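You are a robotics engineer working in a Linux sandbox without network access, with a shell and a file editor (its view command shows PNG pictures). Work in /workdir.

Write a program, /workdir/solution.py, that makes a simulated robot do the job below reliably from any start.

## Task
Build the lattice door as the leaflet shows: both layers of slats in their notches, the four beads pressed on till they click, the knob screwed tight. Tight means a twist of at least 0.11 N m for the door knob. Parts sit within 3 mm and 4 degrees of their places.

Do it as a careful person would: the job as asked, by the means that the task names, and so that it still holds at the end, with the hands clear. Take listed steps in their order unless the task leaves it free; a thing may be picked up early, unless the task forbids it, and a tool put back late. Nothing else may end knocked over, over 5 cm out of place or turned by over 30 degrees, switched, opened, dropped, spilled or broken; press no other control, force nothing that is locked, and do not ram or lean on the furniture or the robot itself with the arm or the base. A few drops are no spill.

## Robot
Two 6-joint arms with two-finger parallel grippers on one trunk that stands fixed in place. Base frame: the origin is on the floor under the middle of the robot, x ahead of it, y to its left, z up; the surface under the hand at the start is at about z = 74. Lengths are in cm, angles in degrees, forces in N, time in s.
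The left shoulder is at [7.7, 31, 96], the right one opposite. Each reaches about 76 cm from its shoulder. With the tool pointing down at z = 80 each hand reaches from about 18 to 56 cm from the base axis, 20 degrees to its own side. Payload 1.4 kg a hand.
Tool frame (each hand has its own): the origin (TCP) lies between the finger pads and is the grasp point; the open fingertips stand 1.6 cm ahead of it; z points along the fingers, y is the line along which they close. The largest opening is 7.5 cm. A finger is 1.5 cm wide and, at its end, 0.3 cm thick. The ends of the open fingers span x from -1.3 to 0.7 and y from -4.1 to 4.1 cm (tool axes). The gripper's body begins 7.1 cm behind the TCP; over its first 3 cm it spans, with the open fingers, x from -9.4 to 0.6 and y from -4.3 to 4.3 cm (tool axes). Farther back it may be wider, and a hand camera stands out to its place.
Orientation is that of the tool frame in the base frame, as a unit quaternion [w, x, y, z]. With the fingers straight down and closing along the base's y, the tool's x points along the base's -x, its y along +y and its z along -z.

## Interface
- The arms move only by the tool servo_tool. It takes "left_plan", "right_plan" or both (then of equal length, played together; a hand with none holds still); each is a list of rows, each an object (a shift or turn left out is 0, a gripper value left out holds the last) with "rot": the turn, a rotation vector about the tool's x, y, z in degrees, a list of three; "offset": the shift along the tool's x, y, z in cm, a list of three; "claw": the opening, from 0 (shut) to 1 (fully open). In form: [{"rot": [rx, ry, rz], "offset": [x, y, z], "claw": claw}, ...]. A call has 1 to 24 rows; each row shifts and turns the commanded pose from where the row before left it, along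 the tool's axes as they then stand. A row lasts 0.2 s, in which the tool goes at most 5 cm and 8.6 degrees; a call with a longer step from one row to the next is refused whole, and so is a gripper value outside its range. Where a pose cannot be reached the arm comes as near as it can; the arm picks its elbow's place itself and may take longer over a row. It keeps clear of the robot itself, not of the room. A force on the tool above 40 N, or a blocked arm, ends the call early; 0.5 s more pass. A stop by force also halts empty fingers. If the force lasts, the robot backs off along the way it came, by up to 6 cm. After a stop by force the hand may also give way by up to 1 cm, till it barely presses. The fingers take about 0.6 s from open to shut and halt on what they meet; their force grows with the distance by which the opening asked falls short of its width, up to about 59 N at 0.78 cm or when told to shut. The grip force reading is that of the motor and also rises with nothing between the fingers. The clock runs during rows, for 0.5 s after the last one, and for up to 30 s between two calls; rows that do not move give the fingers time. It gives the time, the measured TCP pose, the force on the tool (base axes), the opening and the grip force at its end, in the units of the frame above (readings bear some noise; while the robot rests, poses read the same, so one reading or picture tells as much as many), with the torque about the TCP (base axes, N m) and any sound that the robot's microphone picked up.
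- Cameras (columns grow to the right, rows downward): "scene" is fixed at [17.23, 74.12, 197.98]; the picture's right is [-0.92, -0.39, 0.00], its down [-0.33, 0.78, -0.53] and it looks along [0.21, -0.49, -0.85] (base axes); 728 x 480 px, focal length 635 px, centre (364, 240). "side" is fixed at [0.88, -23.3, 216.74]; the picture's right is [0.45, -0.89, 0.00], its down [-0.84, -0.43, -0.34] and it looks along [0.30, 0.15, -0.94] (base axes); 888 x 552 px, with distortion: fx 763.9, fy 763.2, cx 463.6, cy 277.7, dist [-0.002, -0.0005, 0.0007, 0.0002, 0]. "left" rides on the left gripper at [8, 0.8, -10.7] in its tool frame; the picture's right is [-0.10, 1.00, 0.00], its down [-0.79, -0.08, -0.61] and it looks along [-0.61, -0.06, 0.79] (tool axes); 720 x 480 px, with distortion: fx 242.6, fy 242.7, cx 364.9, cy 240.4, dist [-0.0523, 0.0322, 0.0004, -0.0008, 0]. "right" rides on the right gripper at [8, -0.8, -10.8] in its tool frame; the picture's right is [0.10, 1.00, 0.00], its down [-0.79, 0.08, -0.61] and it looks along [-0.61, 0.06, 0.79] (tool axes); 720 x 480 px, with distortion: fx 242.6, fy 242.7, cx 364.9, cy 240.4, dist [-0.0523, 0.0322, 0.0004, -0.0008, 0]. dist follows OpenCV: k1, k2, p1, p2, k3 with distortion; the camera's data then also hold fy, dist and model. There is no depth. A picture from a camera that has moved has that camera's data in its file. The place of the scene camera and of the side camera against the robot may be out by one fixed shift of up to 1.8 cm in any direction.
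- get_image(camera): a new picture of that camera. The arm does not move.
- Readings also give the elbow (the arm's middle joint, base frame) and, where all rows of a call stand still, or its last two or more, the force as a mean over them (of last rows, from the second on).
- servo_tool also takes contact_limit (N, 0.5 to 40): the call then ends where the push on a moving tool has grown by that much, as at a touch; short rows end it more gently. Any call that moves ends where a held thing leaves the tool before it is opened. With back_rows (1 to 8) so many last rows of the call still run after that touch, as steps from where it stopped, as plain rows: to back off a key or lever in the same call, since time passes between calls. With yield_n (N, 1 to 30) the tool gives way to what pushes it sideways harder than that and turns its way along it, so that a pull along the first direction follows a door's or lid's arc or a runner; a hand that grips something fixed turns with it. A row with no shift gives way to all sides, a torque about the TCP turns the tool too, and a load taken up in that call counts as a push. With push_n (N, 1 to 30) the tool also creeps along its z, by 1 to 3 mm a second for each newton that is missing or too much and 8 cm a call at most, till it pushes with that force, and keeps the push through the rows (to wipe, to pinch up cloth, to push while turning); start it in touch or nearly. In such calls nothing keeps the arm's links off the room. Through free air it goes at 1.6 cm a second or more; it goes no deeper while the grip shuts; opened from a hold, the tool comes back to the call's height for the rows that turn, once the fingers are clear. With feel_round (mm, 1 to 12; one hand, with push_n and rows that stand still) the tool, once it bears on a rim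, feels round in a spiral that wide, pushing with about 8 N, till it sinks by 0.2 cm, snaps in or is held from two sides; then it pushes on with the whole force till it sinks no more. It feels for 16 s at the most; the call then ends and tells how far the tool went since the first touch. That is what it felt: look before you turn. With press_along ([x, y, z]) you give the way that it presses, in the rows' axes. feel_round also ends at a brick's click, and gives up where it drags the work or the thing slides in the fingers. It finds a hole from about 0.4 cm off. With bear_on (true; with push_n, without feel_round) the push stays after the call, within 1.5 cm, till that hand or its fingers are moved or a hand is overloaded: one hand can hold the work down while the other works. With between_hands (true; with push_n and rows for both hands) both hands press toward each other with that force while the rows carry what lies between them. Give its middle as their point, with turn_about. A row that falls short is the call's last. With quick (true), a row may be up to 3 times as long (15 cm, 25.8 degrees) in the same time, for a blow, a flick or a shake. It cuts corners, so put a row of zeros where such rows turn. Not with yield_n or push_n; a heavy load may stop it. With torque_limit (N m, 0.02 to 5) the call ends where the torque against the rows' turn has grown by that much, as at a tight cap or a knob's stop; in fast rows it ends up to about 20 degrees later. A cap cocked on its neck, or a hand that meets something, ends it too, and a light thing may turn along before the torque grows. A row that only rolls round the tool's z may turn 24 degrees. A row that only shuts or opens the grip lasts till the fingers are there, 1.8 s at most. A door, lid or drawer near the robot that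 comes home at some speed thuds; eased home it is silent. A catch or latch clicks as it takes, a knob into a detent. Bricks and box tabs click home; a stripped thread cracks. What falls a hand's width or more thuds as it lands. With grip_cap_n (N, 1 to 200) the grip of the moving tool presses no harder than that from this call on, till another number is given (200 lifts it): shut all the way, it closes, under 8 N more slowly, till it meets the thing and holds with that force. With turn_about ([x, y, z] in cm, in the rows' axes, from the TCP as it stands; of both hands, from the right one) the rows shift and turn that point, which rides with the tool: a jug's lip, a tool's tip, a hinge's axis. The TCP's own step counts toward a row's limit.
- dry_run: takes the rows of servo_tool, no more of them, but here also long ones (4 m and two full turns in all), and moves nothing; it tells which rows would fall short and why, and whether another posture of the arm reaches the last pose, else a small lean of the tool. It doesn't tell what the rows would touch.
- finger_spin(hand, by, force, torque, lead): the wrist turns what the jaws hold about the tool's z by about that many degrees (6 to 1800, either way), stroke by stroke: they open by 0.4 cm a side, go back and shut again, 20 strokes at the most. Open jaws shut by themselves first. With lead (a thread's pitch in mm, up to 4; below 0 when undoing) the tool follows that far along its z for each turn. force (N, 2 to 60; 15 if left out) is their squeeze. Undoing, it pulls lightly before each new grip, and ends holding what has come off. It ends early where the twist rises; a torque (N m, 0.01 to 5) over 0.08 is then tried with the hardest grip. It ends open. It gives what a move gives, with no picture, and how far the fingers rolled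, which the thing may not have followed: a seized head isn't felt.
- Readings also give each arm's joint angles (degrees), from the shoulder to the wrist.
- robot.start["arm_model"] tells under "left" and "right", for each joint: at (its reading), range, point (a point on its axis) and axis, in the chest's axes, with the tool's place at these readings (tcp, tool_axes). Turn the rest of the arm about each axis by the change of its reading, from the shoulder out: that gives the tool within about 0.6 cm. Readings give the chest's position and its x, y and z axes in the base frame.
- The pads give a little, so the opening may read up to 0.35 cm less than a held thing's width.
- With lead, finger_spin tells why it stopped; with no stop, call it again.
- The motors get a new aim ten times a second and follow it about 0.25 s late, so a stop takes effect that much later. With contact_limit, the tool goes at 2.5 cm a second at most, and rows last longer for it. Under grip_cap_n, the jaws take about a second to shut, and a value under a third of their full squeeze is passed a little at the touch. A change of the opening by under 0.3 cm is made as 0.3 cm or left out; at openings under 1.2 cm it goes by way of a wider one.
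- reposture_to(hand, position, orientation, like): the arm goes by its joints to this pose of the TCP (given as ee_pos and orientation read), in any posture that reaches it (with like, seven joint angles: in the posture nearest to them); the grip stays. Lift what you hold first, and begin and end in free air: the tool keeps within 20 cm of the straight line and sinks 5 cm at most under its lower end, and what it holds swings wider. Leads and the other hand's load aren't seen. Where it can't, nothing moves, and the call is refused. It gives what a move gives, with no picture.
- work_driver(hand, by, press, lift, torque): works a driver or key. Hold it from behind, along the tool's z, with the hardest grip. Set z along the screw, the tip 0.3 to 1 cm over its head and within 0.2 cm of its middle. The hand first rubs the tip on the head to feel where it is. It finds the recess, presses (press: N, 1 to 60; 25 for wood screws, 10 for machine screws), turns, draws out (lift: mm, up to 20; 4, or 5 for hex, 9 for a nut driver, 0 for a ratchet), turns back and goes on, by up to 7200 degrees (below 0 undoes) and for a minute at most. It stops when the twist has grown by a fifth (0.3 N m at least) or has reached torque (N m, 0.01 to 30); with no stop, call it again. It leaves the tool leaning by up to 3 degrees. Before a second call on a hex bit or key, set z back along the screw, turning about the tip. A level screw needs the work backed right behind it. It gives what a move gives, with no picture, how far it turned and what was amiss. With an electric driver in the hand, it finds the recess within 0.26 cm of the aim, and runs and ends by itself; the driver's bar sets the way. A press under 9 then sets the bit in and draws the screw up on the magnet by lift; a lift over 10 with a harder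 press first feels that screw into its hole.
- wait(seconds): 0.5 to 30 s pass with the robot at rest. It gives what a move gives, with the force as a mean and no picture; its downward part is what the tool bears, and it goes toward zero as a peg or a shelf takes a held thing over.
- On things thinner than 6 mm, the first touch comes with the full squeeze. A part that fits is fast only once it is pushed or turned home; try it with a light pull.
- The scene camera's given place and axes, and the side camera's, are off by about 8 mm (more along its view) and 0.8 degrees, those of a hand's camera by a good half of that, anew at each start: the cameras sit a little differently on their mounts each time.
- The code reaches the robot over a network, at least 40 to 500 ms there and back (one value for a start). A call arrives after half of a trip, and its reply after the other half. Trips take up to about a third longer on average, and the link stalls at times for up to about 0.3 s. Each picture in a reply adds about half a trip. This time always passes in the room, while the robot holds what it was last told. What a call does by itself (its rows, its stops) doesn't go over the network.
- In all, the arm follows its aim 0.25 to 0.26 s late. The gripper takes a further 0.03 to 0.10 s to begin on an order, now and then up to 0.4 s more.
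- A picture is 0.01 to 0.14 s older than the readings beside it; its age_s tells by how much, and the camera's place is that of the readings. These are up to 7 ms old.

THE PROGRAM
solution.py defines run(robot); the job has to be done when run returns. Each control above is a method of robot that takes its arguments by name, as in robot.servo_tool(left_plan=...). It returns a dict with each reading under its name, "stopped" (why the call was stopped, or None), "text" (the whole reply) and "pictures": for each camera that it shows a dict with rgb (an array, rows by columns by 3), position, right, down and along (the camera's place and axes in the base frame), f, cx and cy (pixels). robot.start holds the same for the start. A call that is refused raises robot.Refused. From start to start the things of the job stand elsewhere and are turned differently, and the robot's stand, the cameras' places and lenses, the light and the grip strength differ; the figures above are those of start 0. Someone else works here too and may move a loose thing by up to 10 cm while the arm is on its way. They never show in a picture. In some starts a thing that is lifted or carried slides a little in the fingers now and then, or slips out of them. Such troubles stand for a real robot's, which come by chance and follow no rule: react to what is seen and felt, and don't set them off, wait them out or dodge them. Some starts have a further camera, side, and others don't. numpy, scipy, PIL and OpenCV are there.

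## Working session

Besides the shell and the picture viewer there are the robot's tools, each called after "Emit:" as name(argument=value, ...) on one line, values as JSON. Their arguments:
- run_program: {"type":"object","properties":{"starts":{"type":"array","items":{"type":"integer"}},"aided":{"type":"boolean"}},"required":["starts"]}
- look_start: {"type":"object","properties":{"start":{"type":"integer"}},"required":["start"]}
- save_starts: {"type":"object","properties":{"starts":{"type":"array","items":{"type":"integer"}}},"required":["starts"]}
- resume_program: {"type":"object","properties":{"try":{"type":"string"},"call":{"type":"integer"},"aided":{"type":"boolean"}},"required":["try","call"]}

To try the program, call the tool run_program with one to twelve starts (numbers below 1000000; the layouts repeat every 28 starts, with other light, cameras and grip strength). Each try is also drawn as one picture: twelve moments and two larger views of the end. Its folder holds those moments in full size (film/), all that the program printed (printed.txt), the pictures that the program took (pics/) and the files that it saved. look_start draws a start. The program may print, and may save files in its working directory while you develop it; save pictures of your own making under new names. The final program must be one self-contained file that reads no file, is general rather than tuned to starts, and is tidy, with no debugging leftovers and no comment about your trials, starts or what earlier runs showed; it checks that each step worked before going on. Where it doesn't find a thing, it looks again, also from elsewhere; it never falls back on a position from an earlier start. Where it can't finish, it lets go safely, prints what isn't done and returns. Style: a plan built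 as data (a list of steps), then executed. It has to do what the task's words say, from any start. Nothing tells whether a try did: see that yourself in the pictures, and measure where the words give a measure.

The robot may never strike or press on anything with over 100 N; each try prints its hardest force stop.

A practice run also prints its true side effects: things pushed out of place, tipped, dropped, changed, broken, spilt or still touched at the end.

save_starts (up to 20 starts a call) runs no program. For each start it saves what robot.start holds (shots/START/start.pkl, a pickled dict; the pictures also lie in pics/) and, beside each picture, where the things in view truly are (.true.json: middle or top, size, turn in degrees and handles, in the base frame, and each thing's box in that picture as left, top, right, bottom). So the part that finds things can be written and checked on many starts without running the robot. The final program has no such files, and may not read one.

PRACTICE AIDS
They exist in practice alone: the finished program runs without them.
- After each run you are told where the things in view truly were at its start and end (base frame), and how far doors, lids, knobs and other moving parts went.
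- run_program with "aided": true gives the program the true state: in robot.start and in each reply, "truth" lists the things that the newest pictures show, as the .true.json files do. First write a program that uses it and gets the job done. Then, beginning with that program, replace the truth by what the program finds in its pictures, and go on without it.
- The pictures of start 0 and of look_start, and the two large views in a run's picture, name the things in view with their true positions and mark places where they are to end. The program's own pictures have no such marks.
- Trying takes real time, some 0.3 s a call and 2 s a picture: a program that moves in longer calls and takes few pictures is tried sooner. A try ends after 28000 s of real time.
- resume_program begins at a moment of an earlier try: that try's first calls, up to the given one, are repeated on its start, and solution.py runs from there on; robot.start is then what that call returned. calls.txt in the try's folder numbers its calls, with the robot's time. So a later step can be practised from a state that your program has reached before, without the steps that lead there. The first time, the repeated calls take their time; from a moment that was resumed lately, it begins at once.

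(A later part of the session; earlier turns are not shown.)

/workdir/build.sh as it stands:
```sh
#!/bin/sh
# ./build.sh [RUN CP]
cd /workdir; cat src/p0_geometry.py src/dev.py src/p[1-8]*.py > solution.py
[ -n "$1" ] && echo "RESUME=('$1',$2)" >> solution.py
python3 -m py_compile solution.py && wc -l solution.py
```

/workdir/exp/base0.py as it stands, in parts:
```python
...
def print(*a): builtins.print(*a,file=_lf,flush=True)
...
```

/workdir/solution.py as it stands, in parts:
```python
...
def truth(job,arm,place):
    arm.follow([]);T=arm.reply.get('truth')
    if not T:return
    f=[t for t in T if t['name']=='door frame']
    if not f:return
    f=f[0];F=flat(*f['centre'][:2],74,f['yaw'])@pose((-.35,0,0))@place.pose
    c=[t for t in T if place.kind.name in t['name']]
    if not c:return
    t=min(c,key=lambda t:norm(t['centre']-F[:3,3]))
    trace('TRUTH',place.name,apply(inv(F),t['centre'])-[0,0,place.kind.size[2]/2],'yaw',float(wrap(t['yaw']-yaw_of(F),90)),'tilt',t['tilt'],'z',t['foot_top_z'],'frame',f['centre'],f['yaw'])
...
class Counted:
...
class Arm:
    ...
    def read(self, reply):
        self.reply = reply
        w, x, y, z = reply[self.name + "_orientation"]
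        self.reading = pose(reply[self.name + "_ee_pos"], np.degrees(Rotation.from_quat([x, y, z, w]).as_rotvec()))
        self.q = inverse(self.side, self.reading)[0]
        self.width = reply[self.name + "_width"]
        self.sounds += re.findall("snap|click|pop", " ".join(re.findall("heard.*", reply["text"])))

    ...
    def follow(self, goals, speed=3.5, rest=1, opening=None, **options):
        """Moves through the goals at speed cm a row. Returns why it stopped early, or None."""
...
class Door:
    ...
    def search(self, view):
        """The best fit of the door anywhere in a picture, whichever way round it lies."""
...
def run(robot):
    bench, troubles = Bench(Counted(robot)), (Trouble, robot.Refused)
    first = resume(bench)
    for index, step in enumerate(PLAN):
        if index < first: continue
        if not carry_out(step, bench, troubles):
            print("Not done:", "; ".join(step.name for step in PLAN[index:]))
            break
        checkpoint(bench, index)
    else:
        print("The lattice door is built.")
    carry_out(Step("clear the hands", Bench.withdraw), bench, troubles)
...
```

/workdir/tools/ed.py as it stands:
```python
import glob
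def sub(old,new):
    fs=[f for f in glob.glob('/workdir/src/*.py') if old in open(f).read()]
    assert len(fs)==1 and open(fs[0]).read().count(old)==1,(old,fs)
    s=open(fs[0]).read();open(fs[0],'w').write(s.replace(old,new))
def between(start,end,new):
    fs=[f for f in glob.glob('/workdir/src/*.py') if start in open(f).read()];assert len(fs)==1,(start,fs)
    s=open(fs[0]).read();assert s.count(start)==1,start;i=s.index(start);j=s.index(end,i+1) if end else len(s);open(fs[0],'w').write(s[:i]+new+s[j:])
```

```bash
cd /workdir; cat src/p5_reach.py
```

```text
# ---------------------------------------------------------------- reach

CARRY = 7.0
PARK = {side: hand_pose(28, 45 * side, 95, 20 * side) for side in (1, -1)}
# Points of the hand in tool axes: those that can meet the room, with their radii ...
HAND = np.array([(-9.4, 4.3, -5.4), (-9.4, -4.3, -5.4), (0.6, 4.6, -5.4), (0.6, -4.6, -5.4), (8, 0, -10.7)])
HAND_RADII = np.array([0.05, 0.05, 0.05, 0.05, 3.0])
# ... and those that the robot keeps off its own plate, with how far.
GUARDED = np.array([(-9.2, 4.3, -2.7), (-9.2, -4.3, -2.7), (0.6, 4.6, -2.7), (0.6, -4.6, -2.7), (8, 0, -10.7), (0, 0, TIP)])
GUARDED_RADII = np.array([3.7, 3.7, 3.7, 3.7, 4.9, 3.0])


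def spine(kind):
    """Points along the underside of a part."""
    return vec(np.linspace(-0.5, 0.5, 9) * kind.size[0], 0, 0)


def to_plate(points, radii=0):
    return (norm(np.maximum(abs(points) - PLATE, 0), axis=-1) - radii).min(-1)


def lifting(solid):
    """The shifts that lift a part off the table, first out from under the robot's plate."""
    near = solid[abs(solid[:, 1]) < PLATE[1] + 8, 0].min(initial=100)
    outward = max(PLATE[0] + 4 - near, 0)
    return pose([(0, 0, 1.6), (outward, 0, 1.8), (outward, 0, CARRY)])


def azimuth_of(side, points):
    offsets = points - shoulder(side)
    return np.degrees(np.arctan2(offsets[..., 1], offsets[..., 0]))


class Reach:
    """Tells how much room a hand has at its poses, and finds ways between them."""

    def __init__(self, door, table):
        self.door, self.table = door, table
        if table:
            knobs = [footprint(part.solid, 2.5) for part in table.parts if part.kind in KNOBS]
            self.to_high = distance_to(np.any(knobs + [footprint(door.solid)], axis=0))
            self.to_low = distance_to(np.any([footprint(thing.solid) for thing in table.parts + [door]], axis=0))

    def room(self, arm, tools, load=None):
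        """The least margin in cm to the arm's limits, the robot and the things around; load is in tool axes."""
        q, slack = arm.joints_for(tools)
        hand = apply(tools, HAND)
        limits = [slack - 0.8, (np.minimum(q - JOINT_LOW, JOINT_HIGH - q).min(-1) - 4) / 3,
                  to_plate(apply(forward(arm.side, q), GUARDED), GUARDED_RADII),
                  norm((hand[..., -1, :] - shoulder(arm.side))[..., :2], axis=-1) - 9.5]
        margins = [np.min(limits, axis=0) - arm.caution]
        if self.table:
            under = cells(hand)
            floor = np.select([self.to_high[under] < HAND_RADII + 1, self.to_low[under] < HAND_RADII + 4], [PIN_TOP + 0.2, 1.3], 0.6)
            margins.append(3 * (hand[..., 2] - HAND_RADII - TABLE - floor).min(-1))
            margins.append((self.table.to_tall[under] - HAND_RADII - 1.5).min(-1))
            if load is not None:
                load = apply(tools, load)
                margins += [to_plate(load) - 2.8, self.table.to_tall[cells(load)].min(-1) - 2]
        return np.min(margins, axis=0)

    def way(self, arm, start, end, load=None):
        """Poses that swing the hand round its shoulder from start to end, bulging where that needs room."""
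        def polar(tool):
            x, y, z = tool[:3, 3] - shoulder(arm.side)
            azimuth, yaw = azimuth_of(arm.side, tool[:3, 3]), np.degrees(np.arctan2(-tool[0, 1], tool[1, 1]))
            tilt = twist(inv(flat(0, 0, 0, yaw)) @ tool @ inv(DOWN))[3:]
            return np.array([np.hypot(x, y), azimuth, z, wrap(yaw - azimuth), *tilt])

        first, last = polar(start), polar(end)
        count = int(max(norm(end[:3, 3] - start[:3, 3]) / 3.2, norm(last[3:] - first[3:]) / 6)) + 2
        share = np.arange(1, count + 1) / count
        outward, upward = grid(np.arange(-14, 15, 2), [0, 3, 6, 10])
        bulge = np.minimum(1.3 * np.sin(np.pi * share), 1)
        radius, azimuth, z, yaw, *tilt = (first + share[:, None] * (last - first)).T
        ways = (pose(shoulder(arm.side)) @ flat(0, 0, 0, azimuth)
                @ flat(radius + outward[:, None] * bulge, 0, z + upward[:, None] * bulge, yaw) @ pose(turn=vec(*tilt)) @ DOWN)
        lack = np.maximum(0.5 - self.room(arm, ways, load)[:, :-1], 0)
        best = np.argmin(20 * lack.max(1) + 5 * lack.mean(1) + 0.1 * (abs(outward) + upward))
        if lack[best].max() > 0.5: trace("way", count, outward[best], upward[best], "LACK", lack[best].max())
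        return ways[best]


def strain(room):
    """The cost of working with so little room."""
    return np.where(room >= 0, 2 / (np.maximum(room, 0) + 0.6), np.inf)


# ---------------------------------------------------------------- choosing grasps

HALF_TURNS = flat(0, 0, 0, [0, 180])
GRIP_PLAY = 1.1
# A way to take a part, which lies at origin; a bar has its +x end on the camera's side of the hand.
# It goes on either to its place, turned by turn, or to the spot: a Part that tells how to set it down.
Grasp = namedtuple("Grasp", "cost arm part origin tool turn spot")
# Where the shut fingertips come down, and how they move on from there.
Touch = namedtuple("Touch", "cost arm tool shift")


def symmetries(kind):
    return {KNOB: flat(0, 0, 0, np.arange(0, 360, 15)), LYING_KNOB: HALF_TURNS[:1]}.get(kind, HALF_TURNS)


def grasps(kind):
    """Tool poses in a part's axes, where along it the fingertips are, and their costs."""
    if kind == KNOB:
        lean = np.arange(0, 46, 15)
        return hand_pose(0, 0, 2.4, 180, lean) @ pose((0, 0, -0.75)), np.zeros(len(lean)), lean / 15
    if kind == LYING_KNOB:
        yaw, lean = grid([0, 180], np.arange(-42, 55, 4))
        return hand_pose(0.8, 0, 1.25, yaw, lean) @ pose((0.1, 0, -0.55)), np.zeros(len(yaw)), abs(lean) / 40
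    inset, lean = grid(np.arange(1.5, kind.size[0] - 1.4, 0.8), np.arange(-15, 46, 5))
    along = kind.size[0] / 2 - inset
    tools = hand_pose(along + 1.2 * np.sin(np.radians(lean)), 0, 1.72, 180, lean)
    return tools, along, abs(lean - 8) / 15 + abs(inset - 7) / 3


def rests(kind):
    """The ways to set a part down, the better first: each the kind that it then is, with its axes in the present ones."""
    return [(KNOB, LYING)] * (kind == LYING_KNOB) + [(kind, np.eye(4))]


def anchor(kind):
    """How far from its middle a part is held in its place: at its ends or by its pins."""
    return PIN_OFFSET if kind in BEADS else kind.size[0] / 2


def tilted(place, back=0.0, aside=0.0, up=0.0, rise=0.0, swing=0.0):
    """A bar in its seat's axes: the near end drawn back, aside and up, the far end higher still by rise
    and swung round the near one."""
    span = anchor(place.kind)
    return flat(span - back, aside, up, swing) @ pose(turn=(0, np.degrees(rise / span / 2), 0)) @ pose((-span, 0, 0))


def stages(place):
    """The poses, in its seat's axes, that a part passes on its way in."""
    passed = [np.eye(4), pose((0, 0, CARRY - place.pose[2, 3]))]
    if place.kind == KNOB:
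        return passed + list(flat(0, 0, 0, [-50, 50]))
    return passed + [tilted(place, back=1, rise=1.8)] * (place.kind in SLATS)


def strokes(kind):
    """Ways to push a part, in its axes: the point that the fingertips meet, the way out from it, and the part's move.
    A bar swings round its other end or slides along; the knob rolls, and a bar on edge falls over."""
    length, width, height = kind.size
    if kind not in BARS:
        turns = symmetries(KNOB if kind in KNOBS else kind)
        return [(vec(0, 0, height - 0.8) + out * width / 2, out, (*-4 * out, 0, 0, 0), np.zeros(3)) for out in turns[:, :3, 1]]
    swings = [(vec(end * (length / 2 - 1.5), side * width / 2, 0.1), vec(0, side, 0), (0, 0, 0, 0, 0, -end * side * angle), vec(-0.4 * end * length, 0, 0))
              for end, side, angle in zip(*grid([1, -1], [1, -1], [20, 40, 60]))]
    return swings + [(vec(end * length / 2, 0, 0.1), vec(end, 0, 0), (-end * way, 0, 0, 0, 0, 0), np.zeros(3))
                     for end, way in zip(*grid([1, -1], [5, 10]))]


def cheapest(options):
    return min((option for option in options if np.isfinite(option.cost)), key=lambda option: option.cost, default=None)


class Chooser:
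    """Weighs the ways to take parts from the table and to bring them to their places."""

    def __init__(self, arms, reach):
        self.arms, self.reach, self.door, self.table = arms, reach, reach.door, reach.table

    def nearer_arm(self, point):
        return min(self.arms, key=lambda arm: norm(shoulder(arm.side) - point))

    def others(self, part, *reserved):
        """The distance to everything else that lies on the table, and to the reserved solids."""
        solids = [self.door.solid, *reserved] + [other.solid for other in self.table.parts if other is not part]
        return distance_to(np.any([footprint(solid) for solid in solids], axis=0))

    def taking(self, arm, kind, origins, tools, others):
        """The costs of these grasps on a part that lies at these origins."""
        poses = origins[..., None, :, :] @ tools
        room = np.minimum(self.reach.room(arm, poses), self.reach.room(arm, raised(poses, CARRY)))
        fingers = vec(*grid([-1.2, 0.5], np.array([-1, 1]) * (kind.size[1] + GRIP_PLAY + 0.5) / 2, 0.8))
        gap = others[cells(apply(poses, fingers))].min(-1)
        return strain(room) + np.where(gap > 0.2, 5 * np.maximum(1 - gap, 0), np.inf)

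    def placing(self, arm, place, door=None):
        """The costs of a part's grasps at a place, for each way round."""
        tools, along, costs = grasps(place.kind)
        seats = ((self.door.pose if door is None else door) @ place.pose @ symmetries(place.kind))[:, None]
        room = np.min([self.reach.room(arm, seats @ stage @ tools) for stage in stages(place)], axis=0)
        fits = (abs(along) <= place.leeway) & (place.kind.size[0] / 2 - along < 9)
        if place.kind == KNOB:
            fits &= tools[:, 2, 2] < -0.99
        return np.where(fits, costs + 2 * strain(room), np.inf)

    def serving(self, arm, kind, place):
        """The costs of a part's grasps for its next move toward the place, if it has one."""
        tools, _, costs = grasps(kind)
        if place is None:
            return costs
        if kind == place.kind:
            return self.placing(arm, place).min(0)
        upright = raised(inv(LYING) @ tools, TABLE)
        clear = np.minimum(*[(apply(poses, HAND)[..., 2] - HAND_RADII).min(-1) for poses in (upright, raised(tools, TABLE))])
        return strain(3 * (clear - TABLE - 0.6))

    def direct(self, part, place, others):
        """The cheapest grasp that brings a part straight to a place, or None."""
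        tools, origins, options = grasps(part.kind)[0], part.pose @ symmetries(part.kind), []
        for arm in self.arms if part.kind == place.kind else []:
            total = self.taking(arm, part.kind, origins, tools, others)[:, None] + self.placing(arm, place)
            end, turn, index = np.unravel_index(total.argmin(), total.shape)
            options.append(Grasp(total.min(), arm, part, origins[end], tools[index], symmetries(part.kind)[turn], None))
        return cheapest(options)

    def spots(self, kind, place, others):
        """Free spots for a part, and the costs of going on from there toward the place, straight or by a detour."""
        spots = flat(*grid(np.arange(22, 60, 2.5), np.arange(-55, 56, 2.5), [TABLE], np.arange(0, 360, 22.5)))
        free = np.min([others, self.table.to_edge, self.table.to_tall - 2], axis=0)
        gap = free[cells(apply(spots, spine(kind)))].min(-1) - kind.size[1] / 2
        chosen = (gap > 1.6) & (to_plate(apply(spots, spine(kind))) > 4)
        spots, gap, onward = spots[chosen], gap[chosen], []
        for arm in self.arms:
            tools, serving = grasps(kind)[0], self.serving(arm, kind, place)
            best, detour = np.argsort(serving)[:12:3], 25 if np.isfinite(serving).any() else 50
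            onward.append((self.taking(arm, kind, spots, tools[best], others) + serving[best]).min(1))
            onward.append(self.taking(arm, kind, spots, tools[:13][::-3 if kind in BARS else 1], others).min(1) + detour)
        costs = np.min(onward, axis=0) + 6 / np.minimum(gap, 6)
        return spots[np.isfinite(costs)], costs[np.isfinite(costs)]

    def putting(self, arm, kind, tool, spots, costs, others):
        """The cheapest of these spots to set down a part that is held by this grasp, and its cost."""
        if not len(spots):
            return np.inf, None
        costs = costs + self.taking(arm, kind, spots, tool[None], others)[:, 0]
        return costs.min(), Part(kind, spots[costs.argmin()])

    def transfer(self, part, place, *reserved):
        """The cheapest grasp that brings a part to a spot from which it can go on, or None."""
        if part.kind not in BARS + KNOBS:
            return None
        tools, _, costs = grasps(part.kind)
        origins, others, options = part.pose @ symmetries(part.kind), self.others(part, *reserved), []
        takings = [self.taking(arm, part.kind, origins, tools, self.others(part)) + costs for arm in self.arms]
        for kind, axes in rests(part.kind) if np.isfinite(takings).any() else []:
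            spots = self.spots(kind, place, others)
            for arm, taking in zip(self.arms, takings):
                if kind != part.kind:
                    taking = taking + self.serving(arm, part.kind, KNOB_PLACE)
                for end, index in zip(*np.unravel_index(np.argsort(taking, axis=None)[:12], taking.shape)):
                    if np.isfinite(taking[end, index]):
                        cost, spot = self.putting(arm, kind, inv(axes) @ tools[index], *spots, others)
                        options.append(Grasp(taking[end, index] + cost, arm, part, origins[end], tools[index], None, spot))
            if cheapest(options):
                break
        return cheapest(options)

    def retrieving(self, part):
        """The cheapest grasp on a bar that lies on top of other things, or None."""
        tools, _, costs = grasps(part.kind)
        origins, heights = part.pose @ HALF_TURNS, relief(self.door, self.table.parts)
        poses = origins[:, None] @ tools
        tips = apply(poses, vec(*grid([-1, 0, 0.5], np.array([-2, -1, 1, 2]) * 0.4 + np.array([-1, -1, 1, 1]) * part.kind.size[1] / 2, [TIP])))
        clashes = np.maximum(TABLE + heights[cells(tips)] - tips[..., 2], 0).max(-1)
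        options = []
        for arm in self.arms:
            total = strain(np.minimum(*[self.reach.room(arm, raised(poses, up)) for up in (0, CARRY - 3)])) + costs + 20 * clashes
            end, index = np.unravel_index(total.argmin(), total.shape)
            options.append(Grasp(total.min(), arm, part, origins[end], tools[index], None, None))
        return cheapest(options)

    def part_for(self, place):
        """The part for a place, leaving fit parts for the other open places of its kind."""
        places = [place] + [other for other in PLACES if other.kind == place.kind and other not in self.door.filled + [place]]
        parts = [part for part in self.table.parts if part.kind.name.endswith(place.kind.name)]
        if not parts:
            raise Trouble(f"no {place.kind.name} is to be seen")
        costs = np.zeros((len(places), len(parts)))
        for column, part in enumerate(parts):
            others, nearer = self.others(part), self.nearer_arm(part.pose[:3, 3])
            for row, other in enumerate(places):
                grasp = self.direct(part, other, others)
                detour = 40 + norm(part.pose[:2, 3]) / 10 + min(self.placing(nearer, other).min(), 40)
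                costs[row, column] = grasp.cost if grasp else detour
        costs[0] *= 1.1
        trace("costs", costs[0])
        return parts[linear_sum_assignment(costs[:len(parts)])[1][0]]

    def outlook(self, arm, points, direction):
        """The pose from which a hand's camera sees these points best, slanting from this direction."""
        middle = points.mean(0)
        x, y, z, yaw, lean = grid(np.arange(-18, 13, 3), np.arange(-15, 16, 3), TABLE + np.array([9, 13, 17]),
                                  np.arange(-90, 91, 30), [-15, 0, 15, 30])
        tools = hand_pose(middle[0] + x, middle[1] + y, z, azimuth_of(arm.side, middle) + yaw, lean)
        cameras = tools @ arm.mount()
        seen, rays = apply(inv(cameras), points), cameras[:, None, :3, 3] - points
        across, down = (seen[..., i] / np.maximum(seen[..., 2], 0.5) for i in (0, 1))
        clear = (abs(across) < 1.3) & (abs(down) < 0.85) & ((down < -0.15) | (abs(across) > 0.35 + 0.9 * down))
        slant = (rays @ direction / rays[..., 2]).mean(1)
        turn = norm(twist(inv(arm.goal) @ tools)[:, 3:], axis=1)
        costs = strain(self.reach.room(arm, tools)) + 40 * (1 - clear.mean(1)) + 8 * abs(slant - 0.6) + norm(rays, axis=-1).max(1) / 4 + turn / 60
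        trace("outlook", costs.min(), clear[costs.argmin()].mean(), slant[costs.argmin()], turn[costs.argmin()])
        return tools[costs.argmin()]

    def touching(self, arm, tip, shift, most_tilt):
        """The cheapest way to set the shut fingertips on this point and to move them by the shift."""
        tilt, roll = grid(np.arange(-min(most_tilt, 24), most_tilt + 1, 4), np.arange(-105, 106, 15))
        tools = hand_pose(*tip, azimuth_of(arm.side, tip), tilt) @ pose((0, 0, -TIP), vec(0, 0, roll))
        room = np.min([self.reach.room(arm, pose(way) @ raised(tools, up)) for way in (0 * shift, shift) for up in (0, CARRY)], axis=0)
        costs = strain(room) + abs(tilt - 8) / 12 + abs(roll) / 90 + 2 * np.maximum(-tools[:, :3, 0] @ shift / (norm(shift) + 1), 0)
        return Touch(costs.min(), arm, tools[costs.argmin()], shift)

    def awkwardness(self, kind, where, others):
        """How hard it is to take a part that lies there."""
        taking = min(self.taking(arm, kind, where @ symmetries(kind), grasps(kind)[0], others).min() for arm in self.arms)
        return min(taking, 12) + min(norm(apply(where, spine(kind)) - shoulder(arm.side), axis=1).min() for arm in self.arms) / 2

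    def raking(self, part):
        """The best stroke that pushes a part to where a hand can take it, or None."""
        others, options = self.others(part), []
        free = np.min([others, self.table.to_edge - 2, self.table.to_tall - 2], axis=0)
        for point, out, move, pivot in strokes(part.kind):
            way = part.pose @ pose(pivot) @ nudge(np.outer([0.4, 0.7, 1], move)) @ pose(-pivot)
            unturned = pose(apply(way[-1], point) - apply(part.pose, point)) @ part.pose
            crowding = np.maximum(2.5 - free[cells(apply(np.array([*way, unturned]), spine(part.kind)))], 0).max(-1)
            cost = self.awkwardness(part.kind, way[-1], others) + 5 * crowding[:-1].mean() + 2 * crowding[-1]
            for behind in (2.4, 1.5, 0.7):
                start, end = apply(part.pose, point + behind * out), apply(way[-1], point + 0.8 * out)
                for arm in self.arms if others[cells(start)] > 0.9 else []:
                    touch = self.touching(arm, start, end - start, 56)
                    options.append(touch._replace(cost=cost + touch.cost + 4 / behind))
        return cheapest(options)
```

```bash
cd /workdir; cat > tools/final.py <<'EOF'
import re,glob
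s=''
for f in sorted(glob.glob('/workdir/src/p[0-8]*.py')):
    s+=open(f).read().strip('\n')+'\n\n\n'
out=[]
for l in s.split('\n'):
    if re.match(r'\s*(trace|keep|truth|test_drop|checkpoint)\(',l):continue
    if re.match(r'\s*if .*: trace\(',l):continue
    if re.match(r'\s*(first = resume|if index < first)',l):continue
    out.append(l.replace('Counted(robot)','robot'))
s=re.sub(r'\n{4,}','\n\n\n','\n'.join(out)).rstrip('\n')+'\n'
assert not re.search(r'trace|truth|Counted|resume|checkpoint|test_drop|pickle|open\(',s),re.findall(r'.*(?:trace|truth|Counted|resume|checkpoint|test_drop|pickle|open\().*',s)
compile(s,'solution.py','exec')
open('/workdir/final_solution.py','w').write(s)
print(len(s.split('\n')),'lines; longest',max(map(len,s.split('\n'))))
EOF
python3 tools/final.py; python3 -m pyflakes final_solution.py 2>&1 | head; cat > /tmp/e.py <<'EOF'
exec(open('/workdir/tools/ed.py').read())
sub("    arm.follow([]);T=arm.reply.get('truth')\n    if not T:return","    if 'truth' not in arm.robot.start:return\n    arm.follow([]);T=arm.reply.get('truth')\n    if not T:return")
EOF
python3 /tmp/e.py; ./build.sh
```

```text
1857 lines; longest 155
python3.13: No module named pyflakes
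1957 solution.py
```

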